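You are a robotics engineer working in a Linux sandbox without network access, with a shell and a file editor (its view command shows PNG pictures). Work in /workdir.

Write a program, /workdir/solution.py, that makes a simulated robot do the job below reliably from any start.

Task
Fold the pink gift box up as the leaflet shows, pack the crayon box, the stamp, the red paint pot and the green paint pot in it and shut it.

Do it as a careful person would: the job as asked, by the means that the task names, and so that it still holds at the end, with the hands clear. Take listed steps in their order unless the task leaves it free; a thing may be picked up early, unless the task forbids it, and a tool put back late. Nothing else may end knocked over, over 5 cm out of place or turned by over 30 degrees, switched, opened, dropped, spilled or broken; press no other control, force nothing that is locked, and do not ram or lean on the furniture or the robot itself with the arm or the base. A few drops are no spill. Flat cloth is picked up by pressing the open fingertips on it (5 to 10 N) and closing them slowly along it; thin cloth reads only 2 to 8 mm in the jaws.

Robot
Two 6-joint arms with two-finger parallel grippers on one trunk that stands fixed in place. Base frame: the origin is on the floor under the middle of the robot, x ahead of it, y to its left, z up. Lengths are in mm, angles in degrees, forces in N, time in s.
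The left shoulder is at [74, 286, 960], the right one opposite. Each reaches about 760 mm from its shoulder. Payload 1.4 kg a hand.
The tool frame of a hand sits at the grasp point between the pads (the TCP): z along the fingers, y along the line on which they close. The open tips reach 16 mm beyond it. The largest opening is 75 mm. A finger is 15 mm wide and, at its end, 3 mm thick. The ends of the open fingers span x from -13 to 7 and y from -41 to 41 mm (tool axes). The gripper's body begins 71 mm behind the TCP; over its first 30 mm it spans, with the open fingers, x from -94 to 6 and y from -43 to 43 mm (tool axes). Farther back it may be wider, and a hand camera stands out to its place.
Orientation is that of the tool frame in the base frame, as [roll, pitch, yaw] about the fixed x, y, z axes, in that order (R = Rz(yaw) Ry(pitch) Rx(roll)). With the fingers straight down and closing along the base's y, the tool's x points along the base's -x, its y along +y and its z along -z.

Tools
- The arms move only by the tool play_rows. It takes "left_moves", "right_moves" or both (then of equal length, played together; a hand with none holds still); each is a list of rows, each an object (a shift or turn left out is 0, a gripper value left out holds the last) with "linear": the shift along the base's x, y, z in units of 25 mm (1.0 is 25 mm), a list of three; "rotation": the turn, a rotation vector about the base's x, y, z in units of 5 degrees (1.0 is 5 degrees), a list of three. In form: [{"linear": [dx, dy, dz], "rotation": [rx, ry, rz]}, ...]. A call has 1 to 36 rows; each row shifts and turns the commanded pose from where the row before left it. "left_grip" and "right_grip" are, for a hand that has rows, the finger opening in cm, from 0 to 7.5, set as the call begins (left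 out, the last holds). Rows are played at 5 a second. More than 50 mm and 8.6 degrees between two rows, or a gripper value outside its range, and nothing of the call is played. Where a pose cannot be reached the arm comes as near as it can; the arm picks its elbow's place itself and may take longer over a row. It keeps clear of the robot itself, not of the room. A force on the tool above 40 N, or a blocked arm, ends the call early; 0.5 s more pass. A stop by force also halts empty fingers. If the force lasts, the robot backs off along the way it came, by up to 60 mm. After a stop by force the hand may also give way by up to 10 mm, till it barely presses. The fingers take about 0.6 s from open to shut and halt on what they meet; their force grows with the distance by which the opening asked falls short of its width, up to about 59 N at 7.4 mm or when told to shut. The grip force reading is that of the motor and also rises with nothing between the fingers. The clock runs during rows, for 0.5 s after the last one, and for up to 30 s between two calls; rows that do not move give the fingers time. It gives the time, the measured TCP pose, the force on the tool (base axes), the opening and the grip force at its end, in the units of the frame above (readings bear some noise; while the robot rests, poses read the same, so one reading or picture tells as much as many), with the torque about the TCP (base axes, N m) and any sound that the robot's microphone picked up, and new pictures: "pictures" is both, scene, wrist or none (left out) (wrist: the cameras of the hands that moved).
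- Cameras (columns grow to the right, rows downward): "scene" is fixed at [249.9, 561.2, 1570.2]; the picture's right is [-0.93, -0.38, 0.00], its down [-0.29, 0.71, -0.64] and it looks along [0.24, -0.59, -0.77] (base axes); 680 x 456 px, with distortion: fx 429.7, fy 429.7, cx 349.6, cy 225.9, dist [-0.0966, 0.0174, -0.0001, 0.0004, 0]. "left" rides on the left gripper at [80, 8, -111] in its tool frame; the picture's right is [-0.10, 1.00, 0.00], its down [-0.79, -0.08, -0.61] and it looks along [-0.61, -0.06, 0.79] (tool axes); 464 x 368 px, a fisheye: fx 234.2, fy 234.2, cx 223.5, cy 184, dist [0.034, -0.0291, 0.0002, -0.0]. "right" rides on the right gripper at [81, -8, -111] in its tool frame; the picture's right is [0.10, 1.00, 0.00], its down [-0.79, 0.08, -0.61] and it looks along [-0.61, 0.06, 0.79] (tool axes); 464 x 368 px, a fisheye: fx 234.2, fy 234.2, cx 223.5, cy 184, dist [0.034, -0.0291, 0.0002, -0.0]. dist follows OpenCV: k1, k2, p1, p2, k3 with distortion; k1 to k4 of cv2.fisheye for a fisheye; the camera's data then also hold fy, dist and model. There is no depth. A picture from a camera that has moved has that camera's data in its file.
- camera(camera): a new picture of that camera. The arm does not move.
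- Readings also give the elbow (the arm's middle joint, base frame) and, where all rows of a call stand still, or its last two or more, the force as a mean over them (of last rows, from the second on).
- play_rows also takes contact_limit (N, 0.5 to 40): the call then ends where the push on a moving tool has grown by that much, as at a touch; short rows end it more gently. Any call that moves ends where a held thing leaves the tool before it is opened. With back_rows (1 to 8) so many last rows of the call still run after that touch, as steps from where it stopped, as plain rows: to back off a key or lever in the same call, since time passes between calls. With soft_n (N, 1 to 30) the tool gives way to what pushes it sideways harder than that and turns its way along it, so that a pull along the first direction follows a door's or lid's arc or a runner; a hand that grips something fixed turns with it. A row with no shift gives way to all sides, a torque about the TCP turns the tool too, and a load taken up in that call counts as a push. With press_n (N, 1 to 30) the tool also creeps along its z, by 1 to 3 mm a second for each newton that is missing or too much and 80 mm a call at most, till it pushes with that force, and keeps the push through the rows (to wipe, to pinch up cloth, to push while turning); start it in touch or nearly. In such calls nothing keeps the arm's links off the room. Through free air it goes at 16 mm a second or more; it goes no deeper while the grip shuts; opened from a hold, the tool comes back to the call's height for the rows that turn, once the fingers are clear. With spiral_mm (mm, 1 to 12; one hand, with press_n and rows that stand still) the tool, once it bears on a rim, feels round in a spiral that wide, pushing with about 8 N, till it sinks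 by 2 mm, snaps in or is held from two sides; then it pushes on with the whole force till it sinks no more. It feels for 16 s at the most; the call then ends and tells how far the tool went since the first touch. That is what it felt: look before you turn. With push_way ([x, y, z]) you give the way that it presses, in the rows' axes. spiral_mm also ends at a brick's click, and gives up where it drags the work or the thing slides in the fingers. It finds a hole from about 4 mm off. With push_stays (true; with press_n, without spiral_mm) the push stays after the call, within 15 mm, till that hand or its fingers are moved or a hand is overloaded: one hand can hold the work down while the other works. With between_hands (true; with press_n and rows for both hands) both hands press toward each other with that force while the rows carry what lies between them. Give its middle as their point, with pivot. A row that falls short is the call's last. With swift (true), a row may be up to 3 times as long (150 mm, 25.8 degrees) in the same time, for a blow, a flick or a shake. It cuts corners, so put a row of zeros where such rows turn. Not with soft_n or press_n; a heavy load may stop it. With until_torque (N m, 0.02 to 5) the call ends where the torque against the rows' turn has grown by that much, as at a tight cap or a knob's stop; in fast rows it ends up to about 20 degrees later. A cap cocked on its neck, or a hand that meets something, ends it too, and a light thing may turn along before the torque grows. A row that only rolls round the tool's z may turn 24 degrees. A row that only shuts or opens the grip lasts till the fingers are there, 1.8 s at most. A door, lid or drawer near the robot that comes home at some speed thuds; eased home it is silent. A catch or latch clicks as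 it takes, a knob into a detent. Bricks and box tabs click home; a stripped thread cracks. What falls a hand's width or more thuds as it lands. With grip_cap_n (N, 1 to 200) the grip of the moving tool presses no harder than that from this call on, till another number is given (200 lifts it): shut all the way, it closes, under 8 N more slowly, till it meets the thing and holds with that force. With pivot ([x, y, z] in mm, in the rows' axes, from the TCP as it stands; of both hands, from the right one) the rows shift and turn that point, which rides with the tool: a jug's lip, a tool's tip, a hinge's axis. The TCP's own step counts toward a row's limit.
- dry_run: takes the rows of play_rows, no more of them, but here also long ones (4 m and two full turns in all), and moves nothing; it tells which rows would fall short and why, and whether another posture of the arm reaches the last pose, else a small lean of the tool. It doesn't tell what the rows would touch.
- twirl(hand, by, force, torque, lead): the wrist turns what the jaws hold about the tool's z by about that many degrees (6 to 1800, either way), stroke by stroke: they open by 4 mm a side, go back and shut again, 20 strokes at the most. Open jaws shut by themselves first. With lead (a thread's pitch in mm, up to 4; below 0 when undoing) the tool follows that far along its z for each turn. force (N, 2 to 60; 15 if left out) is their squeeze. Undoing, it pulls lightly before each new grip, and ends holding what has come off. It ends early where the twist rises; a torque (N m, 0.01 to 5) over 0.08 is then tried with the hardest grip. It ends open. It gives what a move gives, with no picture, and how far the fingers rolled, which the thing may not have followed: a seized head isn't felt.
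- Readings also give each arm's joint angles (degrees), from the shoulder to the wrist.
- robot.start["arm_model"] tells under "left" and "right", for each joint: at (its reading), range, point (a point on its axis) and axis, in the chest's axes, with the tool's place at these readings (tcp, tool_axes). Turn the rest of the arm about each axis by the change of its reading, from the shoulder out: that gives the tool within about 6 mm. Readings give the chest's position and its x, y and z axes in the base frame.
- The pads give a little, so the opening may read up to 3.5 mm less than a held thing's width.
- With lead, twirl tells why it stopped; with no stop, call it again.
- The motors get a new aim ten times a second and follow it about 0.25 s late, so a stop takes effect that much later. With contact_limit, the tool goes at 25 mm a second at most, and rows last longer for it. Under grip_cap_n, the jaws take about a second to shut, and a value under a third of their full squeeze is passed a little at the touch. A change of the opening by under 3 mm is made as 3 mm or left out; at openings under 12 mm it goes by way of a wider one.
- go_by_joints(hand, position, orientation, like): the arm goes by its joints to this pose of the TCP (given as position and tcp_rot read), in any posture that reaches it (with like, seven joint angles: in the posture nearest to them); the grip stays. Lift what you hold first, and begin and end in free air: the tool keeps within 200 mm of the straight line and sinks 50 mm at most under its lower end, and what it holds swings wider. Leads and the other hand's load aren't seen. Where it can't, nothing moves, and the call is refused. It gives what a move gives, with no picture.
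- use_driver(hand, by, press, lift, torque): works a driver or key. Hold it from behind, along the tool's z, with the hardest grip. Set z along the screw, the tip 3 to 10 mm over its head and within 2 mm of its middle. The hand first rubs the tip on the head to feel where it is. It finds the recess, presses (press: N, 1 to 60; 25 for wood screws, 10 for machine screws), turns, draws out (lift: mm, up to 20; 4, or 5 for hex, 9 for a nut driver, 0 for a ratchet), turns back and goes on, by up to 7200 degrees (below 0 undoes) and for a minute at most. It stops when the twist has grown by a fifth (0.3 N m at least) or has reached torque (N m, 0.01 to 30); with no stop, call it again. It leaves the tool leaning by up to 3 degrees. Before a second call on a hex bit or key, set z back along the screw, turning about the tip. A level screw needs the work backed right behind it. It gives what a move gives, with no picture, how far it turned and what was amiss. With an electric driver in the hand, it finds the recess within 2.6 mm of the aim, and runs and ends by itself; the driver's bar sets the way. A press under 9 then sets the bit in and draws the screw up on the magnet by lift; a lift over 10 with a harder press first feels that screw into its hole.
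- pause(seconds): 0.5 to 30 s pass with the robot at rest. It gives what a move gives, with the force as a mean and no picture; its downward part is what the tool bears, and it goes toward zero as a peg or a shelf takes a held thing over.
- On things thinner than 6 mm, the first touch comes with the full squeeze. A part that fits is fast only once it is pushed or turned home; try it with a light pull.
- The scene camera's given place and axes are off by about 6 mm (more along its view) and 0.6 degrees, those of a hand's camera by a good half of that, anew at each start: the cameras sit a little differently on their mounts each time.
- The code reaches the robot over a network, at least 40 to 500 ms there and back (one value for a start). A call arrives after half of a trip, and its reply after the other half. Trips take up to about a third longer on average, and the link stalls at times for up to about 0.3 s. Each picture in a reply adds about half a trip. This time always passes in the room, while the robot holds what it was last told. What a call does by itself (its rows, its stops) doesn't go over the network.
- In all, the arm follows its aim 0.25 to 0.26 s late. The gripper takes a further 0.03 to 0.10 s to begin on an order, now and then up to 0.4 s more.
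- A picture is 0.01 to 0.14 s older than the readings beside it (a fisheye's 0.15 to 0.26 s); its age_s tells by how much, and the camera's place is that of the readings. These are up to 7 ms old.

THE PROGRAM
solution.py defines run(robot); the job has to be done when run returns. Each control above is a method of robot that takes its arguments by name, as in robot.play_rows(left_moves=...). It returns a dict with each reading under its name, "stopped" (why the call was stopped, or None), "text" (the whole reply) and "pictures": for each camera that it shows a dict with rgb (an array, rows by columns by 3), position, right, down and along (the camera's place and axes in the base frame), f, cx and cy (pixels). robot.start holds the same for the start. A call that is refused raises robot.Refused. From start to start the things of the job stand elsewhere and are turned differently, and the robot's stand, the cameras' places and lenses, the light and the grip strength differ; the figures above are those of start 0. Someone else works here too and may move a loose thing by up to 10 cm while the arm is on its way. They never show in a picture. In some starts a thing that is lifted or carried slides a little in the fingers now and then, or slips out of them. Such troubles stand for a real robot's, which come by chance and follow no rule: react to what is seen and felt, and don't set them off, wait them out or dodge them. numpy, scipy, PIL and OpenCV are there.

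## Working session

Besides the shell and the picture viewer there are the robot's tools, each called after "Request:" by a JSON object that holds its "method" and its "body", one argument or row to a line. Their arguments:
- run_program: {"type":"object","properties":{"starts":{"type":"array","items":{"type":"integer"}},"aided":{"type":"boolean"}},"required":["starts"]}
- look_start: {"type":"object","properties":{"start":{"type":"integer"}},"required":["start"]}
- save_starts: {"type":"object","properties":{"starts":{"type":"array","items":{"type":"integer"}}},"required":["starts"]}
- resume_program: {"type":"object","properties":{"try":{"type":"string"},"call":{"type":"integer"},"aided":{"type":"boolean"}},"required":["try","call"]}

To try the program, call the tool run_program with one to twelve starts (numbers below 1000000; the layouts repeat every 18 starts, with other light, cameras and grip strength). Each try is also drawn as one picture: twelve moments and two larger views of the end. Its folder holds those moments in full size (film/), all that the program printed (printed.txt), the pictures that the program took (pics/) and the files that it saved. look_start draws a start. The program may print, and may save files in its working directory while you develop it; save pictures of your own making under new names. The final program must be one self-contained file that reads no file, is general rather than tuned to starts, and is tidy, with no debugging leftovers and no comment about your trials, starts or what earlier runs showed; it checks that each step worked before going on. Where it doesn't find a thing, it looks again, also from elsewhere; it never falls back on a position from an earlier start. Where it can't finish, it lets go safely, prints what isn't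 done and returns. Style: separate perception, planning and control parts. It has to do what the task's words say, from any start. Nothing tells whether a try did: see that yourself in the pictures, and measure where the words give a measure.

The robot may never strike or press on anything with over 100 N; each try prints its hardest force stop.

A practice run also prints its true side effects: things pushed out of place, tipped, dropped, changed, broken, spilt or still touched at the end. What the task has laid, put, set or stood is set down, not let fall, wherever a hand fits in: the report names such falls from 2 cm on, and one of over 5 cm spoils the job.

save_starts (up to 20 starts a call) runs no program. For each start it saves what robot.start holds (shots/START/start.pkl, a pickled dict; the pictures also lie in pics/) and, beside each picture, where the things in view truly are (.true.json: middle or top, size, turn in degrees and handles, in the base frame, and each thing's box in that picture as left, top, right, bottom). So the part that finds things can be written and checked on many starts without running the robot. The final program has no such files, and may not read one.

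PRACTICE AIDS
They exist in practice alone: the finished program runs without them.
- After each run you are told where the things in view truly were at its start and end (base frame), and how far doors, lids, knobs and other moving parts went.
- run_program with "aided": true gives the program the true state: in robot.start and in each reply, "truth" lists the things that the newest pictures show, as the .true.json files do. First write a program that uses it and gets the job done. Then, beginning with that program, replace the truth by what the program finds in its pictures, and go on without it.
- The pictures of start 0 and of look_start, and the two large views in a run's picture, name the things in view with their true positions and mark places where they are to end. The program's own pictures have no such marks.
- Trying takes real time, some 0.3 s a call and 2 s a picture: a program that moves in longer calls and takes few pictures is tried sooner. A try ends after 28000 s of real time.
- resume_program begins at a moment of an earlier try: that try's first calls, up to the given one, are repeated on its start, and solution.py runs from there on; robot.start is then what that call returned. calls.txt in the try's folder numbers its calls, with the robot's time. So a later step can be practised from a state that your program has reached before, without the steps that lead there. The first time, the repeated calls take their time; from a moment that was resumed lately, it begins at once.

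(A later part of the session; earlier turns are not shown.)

```bash
cd /workdir; ls; wc -l src/*.py dev/*.py; cat solution.py
```

```text
dev
pics
runs
shots
solution.py
src
start0
   254 src/0_head.py
   313 src/1_see.py
   309 src/2_plan.py
   141 src/3_act.py
   101 src/4_job.py
    48 dev/calib.py
    31 dev/cam.py
    35 dev/colfit.py
   192 dev/core.py
    33 dev/exp_065.py
    43 dev/fit.py
   110 dev/h.py
    46 dev/kin.py
   160 dev/lib.py
    44 dev/mock.py
    10 dev/mock2.py
    11 dev/mont.py
   256 dev/plan_057.py
   253 dev/plan_058.py
     8 dev/sheet.py
   118 dev/steps.py
    39 dev/tsee.py
    23 dev/where.py
  2578 total
import sys
sys.path.insert(0,'/workdir/dev')
from h import *
def plan(j):
    A=j.arms
    A.play('left',lid_push(55,158));j.st('lid','left');j.true('158','right')
    A.play('right',[Stroke([fence(90,42),fence(88,60),fence(72,60)],pace=15),Stroke([fence(63,57,2.5)],pace=8,rest=1)]);j.st('tuck','right');j.true('tuck','right')
    for a,b in((158,164),(164,170)):
        A.play('left',lid_push(a,b,3));j.st('lid','left');j.st('tuck','right');j.true(str(b),'right')
    A.play('right',[Stroke([fence(85,60),fence(130,70)],pace=20)]);j.true('out','right')
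    for a,b in((170,176),(176,181)):
        A.play('left',lid_push(a,b,3));j.st('lid','left');j.true(str(b),'right')
    for f in(6,12):A.play('left',[Stroke([on_lid(180,f)],pace=15,rest=2)]);j.st('lid','left');j.true('press','right')
    A.play('left',[Stroke([on_lid(180,clear=c) for c in(0,10)],pace=10)]);j.true('off','right')
    A.play('left',[Stroke([on_lid(180,clear=60)],pace=20),Stroke([Station(vec(0,-150,130),attitude((1,0)))])]);j.true('off','scene');j.true('','right')
def run(robot):main(robot,plan,65)
```

```bash
cd /workdir; cat src/0_head.py src/1_see.py
```

```text
"""Folds the pink gift box, packs the four goods into it and shuts it.

Lengths are in mm, angles in degrees, forces in N. A pose is (position, rotation matrix).
The box frame has its origin on the table under the middle of the box's floor, Y toward the
roll-over front wall and Z up. A panel's angle is 0 when flat and 90 when in its final place.
"""
from collections import namedtuple

import cv2
import numpy as np
from scipy.optimize import least_squares

TABLE = 740.0
CARD = 2.6
UP = np.array([0.0, 0.0, 1.0])
HANDS = ('left', 'right')


class Trouble(Exception):
    """A step of the job could not be done."""


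# ======================================================================================
# Geometry: rotations, the arms and the blank
# ======================================================================================

def vec(*values):
    return np.array(values, float)


def unit(v):
    return v / (np.linalg.norm(v, axis=-1, keepdims=True) + 1e-12)


def cos_sin(angle):
    return vec(np.cos(np.radians(angle)), np.sin(np.radians(angle)))


def wrap(angle, period=360):
    return (angle + period / 2) % period - period / 2


def turn(rotation_vector):
    return cv2.Rodrigues(np.radians(np.array(rotation_vector, float)))[0]


def turn_of(rotation):
    """The rotation vector of a rotation matrix."""
    skew = (rotation - rotation.T)[[2, 0, 1], [1, 2, 0]] / 2
    sine, cosine = np.linalg.norm(skew), (np.trace(rotation) - 1) / 2
    if cosine < -0.99:
        return np.degrees(cv2.Rodrigues(rotation)[0].ravel())
    return unit(skew) * np.degrees(np.arctan2(sine, cosine))


def rot_x(angle):
    return turn([angle, 0, 0])


def rot_y(angle):
    return turn([0, angle, 0])


def rot_z(angle):
    return turn([0, 0, angle])


JOINT_LOW = vec(-148, -88, 2, -88, 2, -118)
JOINT_HIGH = vec(173, 118, 175, 88, 178, 118)
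JOINT_STIFFNESS = vec(80, 80, 80, 10, 10, 10)       # N m / rad
WRIST_TO_TCP = vec(44, 0, 166.3)


def mirror(hand):
    return 1 if hand == 'left' else -1


def shoulder(hand):
    return vec(60, 300 * mirror(hand), 960)


def arm_chain(q, hand):
    """A point on each joint's axis, the axes, and the tool's pose."""
    side = mirror(hand)
    frame = rot_z(-side * q[0])
    points = [shoulder(hand), shoulder(hand) + frame @ vec(20, 0, 0)]
    axes = [-side * UP] + [frame[:, 1]] * 3
    for angle, link in zip(q[1:4], (vec(0, 0, 264), vec(-60, 0, 245), vec(0, 0, 74))):
        frame = frame @ rot_y(angle)
        points.append(points[-1] + frame @ link)
    axes.append(-side * frame[:, 0])
    frame = frame @ rot_x(-side * (q[4] - 90)) @ rot_z(-side * q[5])
    axes.append(-side * frame[:, 2])
    points.append(points[-1])
    return np.array(points), np.array(axes), (points[-1] + frame @ WRIST_TO_TCP, frame)


def forward(q, hand):
    return arm_chain(q, hand)[2]


def inverse(pose, hand):
    """Joint angles, elbow up. A pose beyond reach gives those of the stretched arm."""
    side = mirror(hand)
    wrist = pose[0] - pose[1] @ WRIST_TO_TCP - shoulder(hand)
    heading = np.degrees(np.arctan2(wrist[1], wrist[0]))
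    frame, wrist = rot_z(-heading) @ pose[1], rot_z(-heading) @ wrist
    swing = -np.degrees(np.arcsin(np.clip(frame[1, 2], -1, 1)))
    pitch = np.degrees(np.arctan2(frame[0, 2], frame[2, 2])) % 360
    rest = (rot_y(pitch) @ rot_x(swing)).T @ frame
    roll = np.degrees(np.arctan2(rest[1, 0], rest[0, 0]))
    x, _, z = wrist - rot_y(pitch) @ vec(0, 0, 74) - vec(20, 0, 0)
    upper, lower = 264, np.hypot(245, 60)
    bend = np.arccos(np.clip((x * x + z * z - upper ** 2 - lower ** 2) / (2 * upper * lower), -1, 1))
    lift = np.degrees(np.arctan2(x, z) - np.arctan2(lower * np.sin(bend), upper + lower * np.cos(bend)))
    elbow = np.degrees(bend) + 13.76
    return vec(-side * heading, lift, elbow, pitch - lift - elbow, 90 - side * swing, -side * roll)


# Balls (x, y, z, radius) that enclose the hand, and the corners of the trunk's platform.
HAND_BALLS = np.array([[80, 0, -111, 22], [-75, 25, -86, 22], [-75, -25, -86, 22], [-10, 40, -75, 22],
                       [-10, -40, -75, 22], [-44, 0, -130, 35], [-44, 0, -170, 45], [0, 0, 0, 12]])
PLATFORM = vec(-65, -430, 780), vec(160, 430, 852)


def joint_margin(pose, hand):
    """Degrees left to the nearest joint limit or a stretched elbow, or mm left to the trunk."""
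    q, balls = inverse(pose, hand), pose[0] + HAND_BALLS[:, :3] @ pose[1].T
    clearance = np.linalg.norm(balls - np.clip(balls, *PLATFORM), axis=1) - HAND_BALLS[:, 3]
    return min((q - JOINT_LOW).min(), (JOINT_HIGH - q).min(), q[2] - 24, clearance.min())


def lever_arms(q, hand, point):
    """How the point moves (m) for each radian of each joint."""
    points, axes, _ = arm_chain(q, hand)
    return np.cross(axes, point - points) / 1000


def gravity_torques(q, hand):
    points, axes, (_, frame) = arm_chain(q, hand)
    centres = [(points[1] + points[2]) / 2, (points[2] + points[3]) / 2, (points[3] + points[4]) / 2,
               points[4] + frame @ vec(0, 0, 15), points[4] + frame @ vec(12, 0, 75)]
    torques = np.zeros(6)
    for link, (mass, centre) in enumerate(zip((1.5, 1.0, 0.45, 0.4, 0.7), centres), 2):
        torques[:link] -= 9.81e-3 * mass * np.cross(axes, centre - points)[:link, 2]
    return torques


# Hinges: parent, a point on the crease and the direction away from the parent, all in the flat blank.
# Names ending in - and + lie toward -X and +X.
HINGES = {
    'front': (None, (0, 76.5), (0, 1)),
    'top': ('front', (0, 121.3), (0, 1)),
    'inner': ('top', (0, 128.4), (0, 1)),
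    'back': (None, (0, -76.6), (0, -1)),
    'lid': ('back', (0, -121.6), (0, -1)),
    'flap': ('lid', (0, -264.7), (0, -1)),
    'side-': (None, (-86.5, 0), (-1, 0)),
    'side+': (None, (86.5, 0), (1, 0)),
    'front ear-': ('side-', (-109, 73.3), (0, 1)),
    'front ear+': ('side+', (109, 73.3), (0, 1)),
    'back ear-': ('side-', (-109, -73.3), (0, -1)),
    'back ear+': ('side+', (109, -73.3), (0, -1)),
    'wing-': ('lid', (-82, -205), (-1, 0)),
    'wing+': ('lid', (82, -205), (1, 0)),
}
PANELS = list(HINGES)


def blank_pieces():
    """Convex pieces of the blank: panel, corners, and for each edge c (cut), f (fold) or - (unused)."""
    def across(wide, y0, narrow, y1):
        return [(wide, y0), (narrow, y1), (-narrow, y1), (-wide, y0)]

    pieces = [(None, across(86.5, -76.6, 86.5, 76.5), 'ffff'),
              ('front', across(88, 76.5, 88, 121.3), 'cfc-'),
              ('top', across(86, 121.3, 84, 128.4), '----'),
              ('inner', across(83.7, 128.4, 81.5, 170.2), 'cccf'),
              ('back', across(87, -76.6, 87, -121.6), 'cfc-'),
              ('lid', across(82, -121.6, 82, -264.7), 'fff-'),
              ('flap', across(77, -264.7, 65, -300.5), 'ccc-')]
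    halves = [('inner', [(30, 170.2), (32, 173.2), (63, 173.2), (65, 170.2)], '-c--'),
              ('side', [(86.5, -73.3), (131.8, -73.3), (131.8, 73.3), (86.5, 73.3)], 'fcf-'),
              ('front ear', [(89.5, 73.3), (129.5, 73.3), (129.5, 112), (119.5, 130.4), (89.5, 130.4)], '-cccc'),
              ('back ear', [(89.5, -73.3), (129.5, -73.3), (129.5, -106.5), (119.5, -125.3), (89.5, -125.3)],
               '-cccc'),
              ('wing', [(82, -128), (95, -132.5), (104, -141.5), (118.8, -167), (118.8, -243), (82, -256)],
               'ccccc-')]
    for name, corners, kinds in halves:
        for sign, mark in ((-1, '-'), (1, '+')):
            pieces.append((name if name in HINGES else name + mark, [(sign * x, y) for x, y in corners], kinds))
    return pieces


def panel_frames(angles):
    """For the floor and then each panel, the rotation and shift from the flat blank into the box frame."""
    frames = {None: (np.eye(3), UP * CARD / 2)}
    for (name, (parent, point, out)), angle in zip(HINGES.items(), angles):
        point, fold = vec(*point, 0), turn(angle * vec(out[1], -out[0], 0))
        rotation, shift = frames[parent]
        frames[name] = (rotation @ fold, shift + rotation @ (point - fold @ point))
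    return np.array([f[0] for f in frames.values()]), np.array([f[1] for f in frames.values()])


def panel_point(name, flat, angles):
    """Where a point of the flat blank lies in the box frame, given some panels' angles by name."""
    rotations, shifts = panel_frames([angles.get(panel, 0) for panel in PANELS])
    index = PANELS.index(name) + 1
    return rotations[index] @ vec(*flat) + shifts[index]


class Blank:
    """Points along the blank's edges, and the pieces that can hide them."""

    def __init__(self):
        index = {name: i for i, name in enumerate([None] + PANELS)}
        pieces = blank_pieces()
        self.piece_frame = np.array([index[piece[0]] for piece in pieces])
        self.borders = np.zeros((len(pieces), 6, 3))
        samples = []
        for i, (name, corners, kinds) in enumerate(pieces):
            corners = np.array(corners, float)
            for k, (a, b) in enumerate(zip(corners, np.roll(corners, -1, 0))):
                length, along = np.linalg.norm(b - a), unit(b - a)
                out = vec(along[1], -along[0])
                out *= np.sign(out @ (a - corners.mean(0)))
                self.borders[i, k] = [*out, out @ a]
                if kinds[k] != '-' and length > 10:
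                    for s in np.linspace(4, length - 4, max(1, int(length / 6))):
                        samples.append([index[name], *(a + s * along), *out, kinds[k] == 'c', 0])
        samples += [[0, sign * x, 69, 0, 1, 1, 1] for sign in (-1, 1) for x in range(33, 64, 5)]
        samples = np.array(samples)
        self.frame = samples[:, 0].astype(int)
        self.point = np.pad(samples[:, 1:3], ((0, 0), (0, 1)))
        self.out = np.pad(samples[:, 3:5], ((0, 0), (0, 1)))
        self.cut, self.slot = samples[:, 5] > 0, samples[:, 6] > 0
        carried = np.zeros((len(index), len(PANELS)), bool)
        for j, name in enumerate(PANELS):
            carried[j + 1] = carried[index[HINGES[name][0]]]
            carried[j + 1, j] = True
        self.rides_on = carried[self.frame]

    def first_hit(self, rotations, shifts, eye, targets):
        """Where the ray from the eye to each target first meets the card, as a share of its length."""
        rotations, shifts = rotations[self.piece_frame], shifts[self.piece_frame]
        start = np.einsum('pij,pi->pj', rotations, eye - shifts)
        ray = (targets - eye) @ rotations
        share = -start[:, None, 2] / (ray[..., 2] + 1e-9)
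        hit = start[:, None, :2] + share[..., None] * ray[..., :2]
        outside = hit @ self.borders[..., :2].transpose(0, 2, 1) - self.borders[:, None, :, 2]
        return np.where((outside.max(-1) <= 0.3) & (share > 0), share, np.inf).min(0)


BLANK = Blank()


# ======================================================================================
# Perception
# ======================================================================================

FINGERTIP = vec(7, 2, 16)       # the corner of a finger that its camera sees; y is counted from the pad


def camera_mount(hand):
    side = mirror(hand)
    u, _, v = np.linalg.svd(np.array([[-0.098 * side, -0.787, -0.609], [0.995, -0.078 * side, -0.06 * side],
                                      [0, -0.612, 0.791]]))
    return vec(80, 8 * side, -111), u @ v


def sample(image, pixels, outside=np.nan):
    """The image's values at these pixels."""
    flat = pixels.reshape(-1, 2).astype(np.float32)
    padded = np.pad(flat, ((0, -len(flat) % 512 or 512), (0, 0))).reshape(-1, 512, 2)
    values = cv2.remap(image, padded, None, cv2.INTER_LINEAR, borderMode=cv2.BORDER_CONSTANT,
                       borderValue=(outside,) * 3)
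    return values.reshape(-1, *image.shape[2:])[:len(flat)].reshape(*pixels.shape[:-1], *image.shape[2:])


def disc(size):
    return cv2.getStructuringElement(cv2.MORPH_ELLIPSE, (size, size))


class View:
    """One picture, with its lens, its place and the colour measures that are read from it."""

    def __init__(self, picture):
        self.fisheye = picture['model'] == 'fisheye'
        self.k = np.array(picture['dist'], float)
        self.focal, self.centre = vec(picture['f'], picture['fy']), vec(picture['cx'], picture['cy'])
        u, _, v = np.linalg.svd(np.column_stack([picture['right'], picture['down'], picture['along']]))
        self.eye, self.axes = np.array(picture['position'], float), u @ v
        self.rgb = cv2.GaussianBlur(np.asarray(picture['rgb'], np.float32), (0, 0), 0.7)
        self.value = self.rgb.max(-1)
        magenta = self.rgb[..., 0] + self.rgb[..., 2] - 2 * self.rgb[..., 1]
        smooth = cv2.GaussianBlur(magenta, (0, 0), 1.2)
        grey = (smooth > -0.08 * self.value - 3) & (smooth < 0.24 * self.value + 5)
        dark = (grey & (self.value < 0.42 * np.percentile(self.value, 90))).astype(np.uint8)
        robot = cv2.dilate(cv2.morphologyEx(dark, cv2.MORPH_OPEN, disc(9)), disc(17)) & dark
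        self.hidden = cv2.dilate(robot, disc(5)) > 0
        self.magenta = np.where(self.hidden, np.nan, magenta).astype(np.float32)
        pink = np.clip((magenta / (self.value + 60) - 0.04) / 0.08, 0, 1)
        self.pink = cv2.GaussianBlur(np.where(self.hidden, 0, 2 * pink - 1).astype(np.float32), (0, 0), 2)

    def lens(self, points):
        """Pixels of points given in the camera's axes."""
        k = self.k
        if self.fisheye:
            radius = np.hypot(points[..., 0], points[..., 1]) + 1e-9
            angle = np.arctan2(radius, points[..., 2])
            bent = np.where(angle > 1.3, 9, angle * np.polyval([*k[::-1], 1], angle * angle))
            return points[..., :2] * (bent / radius)[..., None] * self.focal + self.centre
        flat = points[..., :2] / np.maximum(points[..., 2:], 1e-3)
        square = np.minimum((flat * flat).sum(-1, keepdims=True), 2.0)
        return flat * np.polyval([k[4], k[1], k[0], 1], square) * self.focal + self.centre

    def project(self, points):
        return self.lens((points - self.eye) @ self.axes)


def fingertip_error(view, hand, gap):
    """How far the fingertips lie from where the camera's given mount puts them, or None if unclear."""
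    place, axes = camera_mount(hand)
    tips = np.array([FINGERTIP * [1, side, 1] + [0, side * gap / 2, 0] for side in (-1, 1)])
    found = []
    for x0, y0 in view.lens((tips - place) @ axes).round().astype(int) - [30, 22]:
        patch = cv2.resize(view.value[y0:y0 + 56, x0:x0 + 60], None, fx=4, fy=4, interpolation=cv2.INTER_CUBIC)
        finger, ground = np.percentile(patch[-30:], 12), np.median(patch[:60])
        labels = cv2.connectedComponents((patch < (finger + ground) / 2).astype(np.uint8))[1]
        if ground - finger < 60 or not labels[-1].any():
            return None
        rows, columns = np.nonzero(labels == np.bincount(labels[-1][labels[-1] > 0]).argmax())
        top = rows.min()
        if top < 4 or np.ptp(columns[rows < top + 24]) > 50:
            return None
        found.append([x0 + (columns[rows < top + 10].mean() + 0.5) / 4 - 0.5, y0 + (top + 0.5) / 4 - 0.5])
    fit = least_squares(lambda shift: (view.lens((tips + shift - place) @ axes) - found).ravel(), np.zeros(3))
    return fit.x if abs(fit.fun).max() < 1 and np.linalg.norm(fit.x) < 16 else None


# Spread of an arm's errors: joint zeros, tool pose, give under torque, backlash, pose of the arm's foot.
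ARM_SPREAD = np.array([[1, 1, 1, 3, 3, 3], [4, 4, 4, 0.5, 0.5, 0.5], [0.01, 0.1, 0.2, 0.5, 0.5, 0.5],
                       [0.01, 0.01, 0.01, 0.2, 0.3, 0.3], [8, 8, 8, 0.6, 0.6, 0.6]])


def erring_pose(errors, q, hand, torques):
    """The true pose of the frame that carries the camera, given the arm's errors."""
    zeros, tool, give, backlash, foot = errors.reshape(5, 6) * ARM_SPREAD
    position, rotation = forward(q + zeros + give * torques + backlash * np.tanh(torques / 0.05), hand)
    base, tilt = shoulder(hand) - 60 * UP, turn(foot[3:])
    return base + tilt @ (position + rotation @ tool[:3] - base) + foot[:3], tilt @ rotation @ turn(tool[3:])


class Outline:
    """The edges of the box that a view should show: steps from pink to not pink, and cut edges on pink."""

    def __init__(self, view, box, angles, chosen):
        rotations, shifts = panel_frames(angles)
        self.origin = vec(box[0], box[1], TABLE)
        self.rotations, self.shifts = rot_z(box[2]) @ rotations, shifts @ rot_z(box[2]).T + self.origin
        frames = self.rotations[BLANK.frame[chosen]]
        point = np.einsum('nij,nj->ni', frames, BLANK.point[chosen]) + self.shifts[BLANK.frame[chosen]]
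        out, face, slot = np.einsum('nij,nj->ni', frames, BLANK.out[chosen]), frames[..., 2], BLANK.slot[chosen]
        distance = np.linalg.norm(view.eye - point, axis=1)
        toward, along = (view.eye - point) / distance[:, None], np.cross(face, out)
        across = unit(np.cross(along, toward))
        width = np.where(slot, 5 * abs((out * across).sum(1)), CARD * abs((face * across).sum(1)))
        beside = across * (width / 2 + 2.5 * distance / view.focal[0])[:, None]
        hits = BLANK.first_hit(self.rotations, self.shifts, view.eye,
                               np.vstack([point, point - beside, point + beside])).reshape(3, -1)
        before, behind = np.isfinite(hits[1]), np.isfinite(hits[2])
        cut_shows = BLANK.cut[chosen] & ((toward * out).sum(1) > 0.15) | slot
        step = (before != behind) & (abs((along * toward).sum(1)) < 0.93)
        line = before & behind & cut_shows & (width * view.focal[0] / distance > 1.3)
        keep = (step | line) & (hits[0] > 1 - 4 / distance)
        across *= np.where(before, 1, -1)[:, None]
        point += across * (width * np.where(line, 0, np.where(cut_shows, -0.17, 0.5)))[:, None]
        self.point, self.across, self.line = point[keep], across[keep], line[keep]
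        self.rides_on = BLANK.rides_on[chosen][keep]
        self.pixel = view.project(self.point)
        tangent = unit(view.project(self.point + along[keep]) - self.pixel)
        self.normal = tangent[:, ::-1] * [1, -1]
        self.scale = ((view.project(self.point + self.across) - self.pixel) * self.normal).sum(1)
        self.normal *= np.sign(self.scale)[:, None]
        self.scale = abs(self.scale)
        self.width = width[keep] * self.scale

    def measure(self, view, span):
        """Per point: how far off (pixels) the best edge within span lies, if there is one, and if it is in sight."""
        span = np.broadcast_to(span, len(self.point))
        offsets = np.arange(-np.ceil(span.max(initial=1)), np.ceil(span.max(initial=1)) + 0.1, 0.5)
        centre = self.pixel[:, None] + self.normal[:, None] * offsets[:, None]
        reach = (self.normal * np.where(self.line, self.width / 2 + 2.2, 2)[:, None])[:, None]
        near, middle, far = (sample(view.magenta, centre + k * reach) for k in (-1, 0, 1))
        rim, line = np.minimum(near, far), self.line[:, None]
        response = np.where(line, (near + far) / 2 - middle, near - far)
        clear = np.where(line, (rim > 15) & (rim - middle > 0.2 * (rim + 20)),
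                         (near > 12) & (near - far > 0.45 * (abs(near) + abs(far) + 20)))
        away = abs(offsets) / span[:, None]
        merit = np.where(clear & (away <= 1), response * (1 - 0.4 * away ** 2), 0)
        best = merit.argmax(1)
        peak = np.where(clear & (abs(offsets - offsets[best][:, None]) < 2.1), response, 0)
        weight = np.maximum(peak - 0.7 * peak.max(1, keepdims=True), 0)
        return (weight @ offsets / (weight.sum(1) + 1e-9), merit.max(1) > 0,
                np.isfinite(response[:, len(offsets) // 2]))

    def slopes(self, view):
        """How each point's pixel moves with the camera's pose, and with the box's pose and its angles."""
        def about(origin):
            return np.radians(np.cross(self.point - origin, self.across))

        columns = [self.across[:, 0], self.across[:, 1], about(self.origin)[:, 2]]
        for j, (_, point, out) in enumerate(HINGES.values()):
            rotation = self.rotations[j + 1]
            swing = about(rotation @ vec(*point, 0) + self.shifts[j + 1]) @ rotation @ vec(out[1], -out[0], 0)
            columns.append(swing * self.rides_on[:, j])
        scale = self.scale[:, None]
        return -np.hstack([self.across, about(view.eye)]) * scale, np.column_stack(columns) * scale


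def search_box(view, box, angles, reach, swing, fine=False):
    """The box's place within reach and swing that best parts pink from not pink, and how well it does."""
    outline = Outline(view, box, angles, slice(None, None, 2))
    point, across = outline.point[~outline.line] - outline.origin, outline.across[~outline.line]
    step = 4 if fine else 10
    grid = np.arange(-np.ceil(reach / step), np.ceil(reach / step) + 1) * step
    shifts = np.stack(np.meshgrid(grid, grid, [0]), -1).reshape(-1, 1, 3)
    best = (-np.inf, box)
    for yaw in np.arange(-np.ceil(swing * 3 / step), np.ceil(swing * 3 / step) + 1) * step / 3:
        inside, outside = (
            sample(view.pink, view.project((point + k * step * across) @ rot_z(yaw).T + outline.origin + shifts), 0)
            for k in (-1, 1))
        score = (np.minimum(inside, -outside) + 0.5 * (inside - outside)).sum(1) / (2 * len(point))
        score -= 0.02 * ((shifts[:, 0] ** 2).sum(1) / reach ** 2 + (yaw / swing) ** 2)
        if score.max() > best[0]:
            best = (score.max(), box + [*shifts[score.argmax(), 0, :2], yaw])
    return best if fine else search_box(view, best[1], angles, 10, 3, True)


class Estimate:
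    """A Kalman filter over both arms' errors, the box's place (x, y, yaw) and its panels' angles."""

    ARM = {'left': slice(0, 30), 'right': slice(30, 60)}
    BOX, ANGLES, SHAPE, SLOP = slice(60, 63), slice(63, 77), slice(60, 77), slice(77, 83)

    def __init__(self):
        self.mean = np.zeros(83)
        self.cov = np.diag(np.r_[np.ones(60), 400, 400, 16, np.full(14, 0.1), np.ones(6)])
        self.tip_errors = {hand: [] for hand in HANDS}
        self.unsure = {}

    @property
    def box(self):
        return self.mean[self.BOX].copy()

    def box_frame(self):
        return vec(*self.box[:2], TABLE), rot_z(self.box[2])

    def angle(self, name):
        return self.mean[self.ANGLES][PANELS.index(name)]

    def tool_pose(self, q, hand):
        position, rotation = erring_pose(self.mean[self.ARM[hand]], q, hand, gravity_torques(q, hand))
        return position + rotation @ np.median(self.tip_errors[hand] or [np.zeros(3)], 0), rotation

    def _reset(self, index, value, spread):
        self.mean[index], self.cov[index, :], self.cov[:, index] = value, 0, 0
        self.cov[index, index] = spread ** 2

    def box_moved(self, spread, to=None):
        """The box may have shifted by about this much, from where it was or from where it was taken to."""
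        if to is not None:
            self.mean[self.BOX] = to
        self.cov[self.BOX, self.BOX] += np.diag([spread, spread, spread / 3]) ** 2

    def panel_moved(self, name, guess, low=None, high=None, spread=4):
        """The panel should now stand at about guess; with low and high, the next views search that range."""
        self._reset(63 + PANELS.index(name), guess, spread)
        if low is not None:
            self.unsure[name] = (low, high)

    def _place_camera(self, view, state, q, hand, torques):
        """Puts the view where this state has it, and tells how its pose changes with the arm's errors."""
        place, axes = camera_mount(hand)

        def camera(errors):
            position, rotation = erring_pose(errors, q, hand, torques)
            return position + rotation @ place, rotation @ axes

        errors = state[self.ARM[hand]]
        eye, frame = camera(errors)
        view.eye, view.axes = eye + state[self.SLOP][:3], turn(state[self.SLOP][3:]) @ frame
        nudged = [camera(errors + 0.01 * nudge) for nudge in np.eye(30)]
        return np.array([[*(e - eye), *turn_of(f @ frame.T)] for e, f in nudged]).T / 0.01

    def _fit(self, view, state, arm, chosen, spans):
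        """Moves the state until the chosen edges fit the view. Gives it with its covariance."""
        prior = np.linalg.inv(self.cov)
        for span in spans:
            camera_slopes = self._place_camera(view, state, *arm)
            outline = Outline(view, state[self.BOX], state[self.ANGLES], chosen)
            error, found, _ = outline.measure(view, span)
            by_camera, by_shape = outline.slopes(view)
            slopes = np.zeros((len(error), len(state)))
            slopes[:, self.ARM[arm[1]]], slopes[:, self.SLOP] = by_camera @ camera_slopes, by_camera
            slopes[:, self.SHAPE] = by_shape
            step = np.zeros(len(state))
            for loose in (span, span / 2.5, span / 5):
                misfit = (error - slopes @ step) / max(loose, 0.8)
                weight = found / (1 + misfit ** 2) ** 2 / (1 + outline.scale ** 2 + (span / 4) ** 2)
                information = prior + slopes.T @ (slopes * weight[:, None])
                step = np.linalg.solve(information, slopes.T @ (weight * error) - prior @ (state - self.mean))
            state = state + step
        self._place_camera(view, state, *arm)
        return state, np.linalg.inv(information)

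    @staticmethod
    def _support(view, box, angles, chosen, span):
        """How many of the chosen edge points are found, and how many are in sight."""
        error, found, in_sight = Outline(view, box, angles, chosen).measure(view, span)
        return (found * in_sight * (1 - 0.5 * (error / span) ** 2)).sum(), in_sight.sum()

    def _scan(self, view, state, name):
        """The panel's best supported angle, or None where the view doesn't show it."""
        j = PANELS.index(name)
        angles, guess, best = state[self.ANGLES].copy(), self.angle(name), (3.0, None)
        for angles[j] in np.arange(self.unsure[name][0], self.unsure[name][1] + 1, 2.0):
            found, in_sight = self._support(view, state[self.BOX], angles, BLANK.rides_on[:, j], 3.0)
            score = found - 0.3 * in_sight - abs(angles[j] - guess) / 30
            if score > best[0]:
                best = (score, angles[j])
        return best[1]

    def absorb(self, view, hand, q, gap):
        """Takes in a hand camera's view. False, with nothing changed, if the box is not where it should be."""
        tip_error = fingertip_error(view, hand, gap) if gap > 45 else None
        if tip_error is not None:
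            self.tip_errors[hand].append(tip_error)
        for i, spread in enumerate((0.6, 0.6, 0.6, 0.12, 0.12, 0.12)):
            self._reset(77 + i, 0, spread)
        arm, state = (q, hand, gravity_torques(q, hand)), self.mean.copy()
        camera_slopes = self._place_camera(view, state, *arm)
        own = self.cov[self.ARM[hand], self.ARM[hand]]
        doubt = np.sqrt(np.diag(camera_slopes @ own @ camera_slopes.T)[3:].sum() * 25
                        + np.diag(self.cov)[self.BOX] @ [0.5, 0.5, 4])
        spans = (10, 6, 4, 3)
        if doubt > 6:
            state[self.BOX] = search_box(view, self.box, state[self.ANGLES], 3 * doubt, min(doubt, 30))[1]
            spans = (22, 16, 12) + spans
        steady = ~BLANK.rides_on[:, [PANELS.index(name) for name in self.unsure]].any(1)
        state, _ = self._fit(view, state, arm, steady, spans)
        found, in_sight = self._support(view, state[self.BOX], state[self.ANGLES], steady, 2.5)
        self.quality = (found, in_sight, doubt)
        if found < max(14, 0.45 * in_sight):
            return False
        for name in [name for name in PANELS if name in self.unsure]:
            angle = self._scan(view, state, name)
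            if angle is not None:
                state[63 + PANELS.index(name)] = angle
                self.panel_moved(name, angle)
                del self.unsure[name]
        steady = ~BLANK.rides_on[:, [PANELS.index(name) for name in self.unsure]].any(1)
        self.mean, self.cov = self._fit(view, state, arm, steady, (4, 3, 3))
        drift = np.r_[np.zeros(63), np.full(14, 0.1), np.zeros(6)]
        drift[self.ARM[hand]][:6] = (0.04 / ARM_SPREAD[0]) ** 2
        self.cov += np.diag(drift)
        return True
```

```bash
cd /workdir; cat src/2_plan.py
```

```text
# ======================================================================================
# Planning: the hands' paths, in the box frame
# ======================================================================================

TIP = vec(0, 0, 16)

# A spot of the tool is at a point, with the tool in an attitude, and the tool exerts a force through a bearing spot.
Station = namedtuple('Station', 'point attitude spot force bearing', defaults=(TIP, None, None))
# One move through stations, with the jaws' opening, the longest step, the grip's cap and rows of rest at its end.
Stroke = namedtuple('Stroke', 'stations gap pace cap rest', defaults=(None, 45, 200, 0))

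FLAP_DEPTHS = {'side': 45.3, 'wing': 36.8, 'flap': 35.8, 'top': 48.9}


def attitude(camera, toward=(0, 1), lean=0):
    """Fingers down, with the camera on one side of them and the hand leaning toward a side."""
    x = vec(camera[0], camera[1], 0)
    return turn(lean * np.cross(UP, vec(toward[0], toward[1], 0))) @ np.column_stack([x, np.cross(-UP, x), -UP])


def pad(tool, side, gap):
    """The tip of the pad of the finger that is on this side."""
    return vec(0, np.sign(tool[:2, 1] @ side[:2]) * gap / 2, 16)


def placed(station, box):
    """The pose of the tool at a station, in the base frame."""
    rotation = rot_z(box[2]) @ station.attitude
    return vec(box[0], box[1], TABLE) + rot_z(box[2]) @ station.point - rotation @ station.spot, rotation


def least_margin(strokes, hand, box):
    return min(joint_margin(placed(station, box), hand) for stroke in strokes for station in stroke.stations)


def crease_of(name):
    """A point on the crease of a panel whose parent lies flat, the way out from it, and the panel's depth."""
    _, point, out = HINGES[name]
    return vec(*point, CARD / 2), vec(*out, 0), FLAP_DEPTHS[name.strip('-+')]


PINCH_LEAN, PINCH_GRIP = 25, 18


def pinch_round(name, angle, end, side, force):
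    """One finger pins the card while the other draws the panel's edge up and over by a lean of the hand.

    Once the panel stands high enough the jaws overfold it to end. Gives the strokes and whether they do that.
    """
    origin, out, depth = crease_of(name)
    back = min(46, 70 - depth * cos_sin(angle)[0])
    heel, press = origin - out * back + UP * CARD / 2, -UP * force

    def rise(lean):
        return np.degrees(np.arcsin(min(0.95, cos_sin(angle)[1] + back / depth * cos_sin(lean)[1])))

    def span(lean, above):
        return depth * cos_sin(above)[0] + back * cos_sin(lean)[0]

    def pinned(lean, gap, force=None, share=0.0, shift=0):
        tool = attitude(side * np.cross(out, UP), -out, lean)
        spot = pad(tool, -out, gap)
        return Station(heel + shift, tool, spot, force, spot * [1, 1 - 2 * share, 1])

    last, upright = rise(PINCH_LEAN) > 56, angle >= 60
    gap = span(PINCH_LEAN, rise(PINCH_LEAN)) - (2 if last else 7)
    if upright:
        gap = span(PINCH_LEAN, angle - PINCH_LEAN)
    elif last:
        gap = max(gap, span(PINCH_LEAN, 56) - 2)

    def held(lean):
        return gap if upright else max(gap, span(lean, rise(lean)))

    strokes = [Stroke([pinned(-2.5, 75, shift=UP * z) for z in (22 + depth * cos_sin(angle)[1], 8)], 75),
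               Stroke([pinned(-2.5, 75, press * k, 0.4) for k in (0, 0.05, 0.2, 0.5, 1)], pace=20),
               Stroke([pinned(-2.5, held(0), press, 0.2)], gap, 30, PINCH_GRIP),
               Stroke([pinned(lean, held(lean), press) for lean in np.linspace(0, PINCH_LEAN, 10)[1:]],
                      None, 49, PINCH_GRIP)]
    if last:
        shut = (CARD / 2 * (1 + cos_sin(end)[0]) + back * cos_sin(end)[1]) / cos_sin(end - PINCH_LEAN)[1]
        strokes += [Stroke([pinned(PINCH_LEAN, g, press - 2 * out)], g, 8, PINCH_GRIP)
                    for g in np.linspace(gap, shut, int(np.ceil((gap - shut) / 11)) + 1)[1:]]
    wide = 62 if last else 75
    return strokes + [Stroke([pinned(20, wide, press * 0.6)], wide, 49),
                      Stroke([pinned(15, wide, -3 * UP), pinned(15, wide, shift=12 * UP),
                              pinned(0, wide, shift=75 * UP)], pace=40)], last


def wall_grip(name, angle, side, height):
    """The station at which the jaws are on the two faces of a raised side wall, this far from its crease."""
    origin, out, _ = crease_of(name)
    angle = np.clip(angle, 84, 96)
    return Station(origin + height * (cos_sin(angle) @ [out, UP]), attitude((0, side), out, 90 - angle))


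def slide_path(grip, box, goals):
    """Stations in the base frame that take the gripped box through these places."""
    stations = []
    for goal in goals:
        for place in np.linspace(box, goal, int(abs((goal - box) / [40, 40, 8]).max()) + 2)[1:]:
            stations.append(Station(vec(*place[:2], 0) + rot_z(place[2]) @ grip.point, rot_z(place[2]) @ grip.attitude))
        box = goal
    return stations


def hold_down(place, tool, force):
    """The shut jaws press on the box's floor: the strokes that begin the hold, and those that end it."""
    point = vec(*place, CARD)
    above = [Station(point - tool[:, 2] * away, tool) for away in (100, 12)]
    pressing = [Station(point, tool, force=-UP * force * k) for k in (0, 0.1, 0.25, 0.5, 0.75, 1)]
    return [Stroke(above, 0), Stroke(pressing, pace=25)], [Stroke(pressing[::-2] + above[::-1], pace=35)]


def brace(force):
    """One finger pins the floor and the other sets a side upright, as a stop for the front wall.

    Gives the strokes that begin the hold, and those that end it.
    """
    tool, heel, shut = attitude((0, -1), (-0.17, -0.985), 25), vec(28, -45, CARD), 59

    def pinning(gap, z=0, share=None):
        return Station(heel + UP * z, tool, pad(tool, vec(-1, 0), gap) + [6, 0, 0],
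                       None if share is None else -UP * force * share)

    above = [pinning(75, z) for z in (100, 12)]
    pressing = [pinning(75, 0, share) for share in (0, 0.1, 0.25, 0.5, 0.75, 1)]
    return ([Stroke(above, 75), Stroke(pressing, pace=25), Stroke([pinning(shut, 0, 1)], shut, 8, 14)],
            [Stroke(pressing[-1:], 75), Stroke(pressing[::-2] + above[::-1], pace=35)])


def ear_fold(name, side_angle, ear_angle):
    """One finger swings an ear in. Then the jaws pinch it toward its side wall."""
    across, along = (1 if name[-1] == '+' else -1), (1 if 'front' in name else -1)
    tool, wide, shut = attitude((0, along), (0, along), 25), 52, 14

    def behind(angle, clear, push, gap=wide):
        angles = {'side' + name[-1]: side_angle, name: angle}
        flat = vec(across * 116, along * np.interp(angle, [20, 90], [117 + 4 * along, 109 + 2 * along]), -clear)
        point = panel_point(name, flat, angles)
        inward = panel_point(name, flat + UP, angles) - point
        return Station(vec(*point[:2], 13), tool, pad(tool, vec(-across, 0), gap + 3) - [4, 0, 0],
                       push * inward * [1, 1, 0])

    def astride(gap, y):
        return Station(vec(across * (87 + 25 * cos_sin(side_angle)[0]), along * y, 13), tool,
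                       pad(tool, vec(across, 0), gap), vec(0, -along, 0))

    def raised(station, z):
        return station._replace(point=station.point + UP * z)

    first, last, begun = behind(ear_angle, 26, 0, 0), behind(75, 16, 0, 40), min(ear_angle + 15, 60)
    return [Stroke([raised(first, 70), raised(first, 30), first], 0), Stroke([behind(begun, 8, 1)], wide, 12),
            Stroke([behind(angle, 8, 2) for angle in np.linspace(begun, 90, 5)[1:]], pace=15),
            Stroke([astride(34, 66)], 34, 12, 20), Stroke([astride(24, 60)], 24, 8, 20),
            Stroke([astride(shut, 56)], shut, 8, 20, 2), Stroke([astride(30, 62)], 30),
            Stroke([astride(34, 84), last, raised(last, 85)], 40, 25)]


def strip_edge(angles):
    """Y and Z of the free edge of the strip that becomes the front wall."""
    return panel_point('inner', (0, 170.2, 0), angles)[1:]


def strip_lift(angles):
    """A pad pushes on the strip's edge and lifts it by friction, till it springs back no lower than a fingertip."""
    tool, edge = attitude((1, 0), (0, 1), 10), strip_edge(angles)
    spot = pad(tool, vec(0, 1), 44) - [3, 0, 0]
    bite = min(edge[1], 10)
    start = vec(0, edge[0] + 12, edge[1] - bite)
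    ground = -UP * (3 if bite < 10 else 0)
    first, lifting = np.degrees(np.arctan2(edge[1], edge[0] - 76.5)), []
    for angle in np.linspace(first + 2, 72, 14):
        out, up = np.interp(angle, [5, 30], [93, 89]) * cos_sin(angle)
        push = np.interp(angle, [15, 50], [8, 4.5])
        lifting.append(Station(vec(0, 76.5 + out, up - bite), tool, spot, vec(0, -push, 1)))
    clear = lifting[-1]._replace(force=None)
    return [Stroke([Station(start + UP * z, tool, spot) for z in (70, 15)], 44),
            Stroke([Station(start, tool, spot, ground)], pace=20, rest=1),
            Stroke([Station(start - [0, 12, 0], tool, spot, ground / 2 - [0, push, 0]) for push in (2, 5, 8)],
                   pace=15, rest=1),
            Stroke(lifting, pace=15),
            Stroke([clear, clear._replace(point=vec(0, 135, 85)), clear._replace(point=vec(0, 170, 115))], 60, 25)]


def on_strip(point, lean, gap, force=None):
    """The tip of the finger nearer to the box's middle is at a point (Y, Z) and exerts a force (Y, Z)."""
    tool = attitude((1, 0), (0, 1), lean)
    return Station(vec(0, *point), tool, pad(tool, vec(0, -1), gap + 3) - [3, 0, 0],
                   None if force is None else vec(0, *force))


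def wall_raise(angles):
    """One finger pushes the lifted strip up against its stop; the other trails outside."""
    start = np.maximum(strip_edge(angles) + [14, -20], 24)
    first = np.degrees(np.arctan2(start[1], start[0] - 76.5))
    rising = [on_strip([76.5, CARD / 2] + np.interp(angle, [first, first + 25], [84, 72]) * cos_sin(angle), 26, 46,
                       3 * cos_sin(angle + 90) - [0, 1]) for angle in np.linspace(min(first + 5, 70), 80, 5)]
    return [Stroke([on_strip(start + [25, 50], 26, 46), on_strip(start, 26, 46)], 46, 40), Stroke(rising, pace=20)]


def wall_roll():
    """That finger lays the strip over the ears and swings it home, while the other comes to back the wall."""
    def tip(bend):
        posed = {'front': 90, 'top': min(0.88 * bend, 88), 'inner': bend - min(0.88 * bend, 88)}
        return panel_point('inner', (0, np.interp(bend, [0, 80, 150], [148, 156, 158]), -2.8), posed)[1:]

    strokes = []
    for bend in range(-4, 181, 8):
        lean = np.interp(bend, [80, 165], [24, 0])
        gap = 46 if bend < 75 else (76 - tip(max(bend - 12, 90))[0]) / cos_sin(lean)[0]
        push = np.interp(bend, [12, 28, 90, 108], [3, 6, 8, 10]) * cos_sin(180 + bend)
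        strokes.append(Stroke([on_strip(tip(bend), lean, gap, np.minimum(push, 0) - [1, 0])], gap, 12, 50))
    return strokes


def wall_squeeze():
    """The jaws shut on the doubled wall, which brings its tabs over their slots, and let go."""
    return [Stroke([on_strip((67, 9), 0, 9, (0, -5))], 0, 12, 50, 2), Stroke([], 0, cap=15), Stroke([], 30),
            Stroke([on_strip((56.5, z), 0, 30) for z in (14, 110)], pace=30)]


def wall_press(force):
    """Both fingertips press on the front wall's top, over the tabs."""
    tool, top, spot = attitude((0, 1)), vec(0, 72, 48), TIP + [2, 0, 0]
    above = [Station(top + UP * z, tool, spot) for z in (60, 8)]
    pressing = [Station(top, tool, spot, -UP * force * k) for k in (0.1, 0.3, 0.6, 1)]
    return [Stroke(above, 70), Stroke(pressing, pace=15, rest=2), Stroke(pressing[::-2] + above[::-1], pace=35)]


def lid_lift(angles):
    """The jaws take the flap by its faces and lift the lid, till it springs back no lower than a fingertip."""
    def gripping(back, reach=16, force=None):
        posed = {'back': back, 'lid': angles['lid'], 'flap': angles['flap']}
        return Station(panel_point('flap', (0, -264.7 - reach, 0), posed),
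                       attitude((1, 0), (0, 1), sum(posed.values()) - 90), force=force)

    first, eased = angles['back'], 17
    return [Stroke([gripping(first, 100), gripping(first, 55)], 36), Stroke([gripping(first)], pace=25),
            Stroke([], 0, cap=20),
            Stroke([gripping(back, force=1.5 * UP) for back in np.linspace(first, 44, 6)[1:]], pace=35, cap=20, rest=1),
            Stroke([gripping(eased)], pace=35, cap=20), Stroke([], 60), Stroke([gripping(eased, 70)], pace=35)]


def on_lid(slope, push=0.0, clear=0.0):
    """The shut fingers bear on the lid near its edge, with back wall and lid bent by slope in all."""
    back = min(0.88 * slope, 89)
    tool, inward = attitude((1, 0), (0, 1), np.interp(slope, [70, 180], [-30, -15])), vec(0, *cos_sin(slope - 90)) * [1, 1, -1]
    edge = panel_point('lid', (0, -264.7, -CARD / 2), {'back': back, 'lid': slope - back})
    under = slope < 72
    inset = np.interp(slope, [110, 160], [28, 45]) * (vec(0, *cos_sin(-72)) if under else vec(0, *cos_sin(-slope)))
    return Station(edge + inset - clear * (vec(0, *cos_sin(18)) if under else inward), tool,
                   pad(tool, vec(0, 1), 6) + [2, 0, 0], push * inward)


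def lid_push(first, last, push=2):
    count = int(abs(last - first) / 8) + 2
    return [Stroke([on_lid(slope, push) for slope in np.linspace(first, last, count)[1:]], pace=25, rest=1)]


def lid_approach(slope):
    behind = on_lid(slope, clear=22)
    return [Stroke([behind._replace(point=behind.point - 70 * behind.attitude[:, 2]), behind], 0, 40)]


def fence(y, z, push=0.0):
    """The shut fingers, leaning away from the box, have their tips here."""
    tool = attitude((1, 0), (0, 1), 45)
    return Station(vec(0, y, z), tool, pad(tool, vec(0, -1), 6) + [2, 0, 0], vec(0, -push, 0))


# What is packed: length, width (across the jaws) and height, the fingertips' height on it, the hand's lean toward
# its camera, and its place in the box.
Good = namedtuple('Good', 'length width height grip lean place')
GOODS = {'green paint pot': Good(38, 38, 31, 12, 15, (-49, 29)), 'stamp': Good(40, 40, 21, 6, 15, (0, 29)),
         'red paint pot': Good(38, 38, 31, 12, 15, (49, 29)), 'crayon box': Good(95, 52, 18, 5, 0, (0, -31))}


def holding(good, place, heading, tilt=0, force=None):
    """The jaws are about a thing whose foot is at this place, with the camera toward the heading."""
    camera = cos_sin(heading)
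    tool = attitude(camera, camera, good.lean) @ rot_x(tilt)
    return Station(place + UP * (good.grip + good.width / 2 * abs(cos_sin(tilt)[1])), tool, TIP + [2, 0, 0], force)


def pick_up(good, place, heading, tilt=0):
    """The strokes that take a thing from above, and those that lift it."""
    above, grip = (holding(good, place + UP * z, heading, tilt) for z in (50, 0))
    return ([Stroke([above], min(good.width + 24, 75)), Stroke([grip], pace=20, rest=1), Stroke([], 0, cap=12, rest=3)],
            [Stroke([holding(good, vec(*place[:2], 75), heading, tilt)], pace=30, cap=12)])


def put_down(good, shift):
    """The strokes that set a held thing at its place in the box, and those that leave it there."""
    def over(z, force=None):
        return holding(good, vec(*good.place, CARD + z) - shift, 0, force=force)

    return ([Stroke([over(70)], pace=35, cap=12), Stroke([over(12), over(0, -2.5 * UP)], pace=18, cap=12, rest=1)],
            [Stroke([over(0)], good.width + 9, rest=1), Stroke([over(35), over(70)], pace=30)])


def viewpoints(target, hand, box, height=120):
    """Reachable stations from which the hand's camera sees a point, the best reachable first."""
    stations = [Station(vec(*(target - 45 * cos_sin(heading)), height), attitude(cos_sin(heading)))
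                for heading in range(0, 360, 45)]
    margins = [joint_margin(placed(station, box), hand) for station in stations]
    return [stations[i] for i in np.argsort(margins)[::-1] if margins[i] > 9]
```

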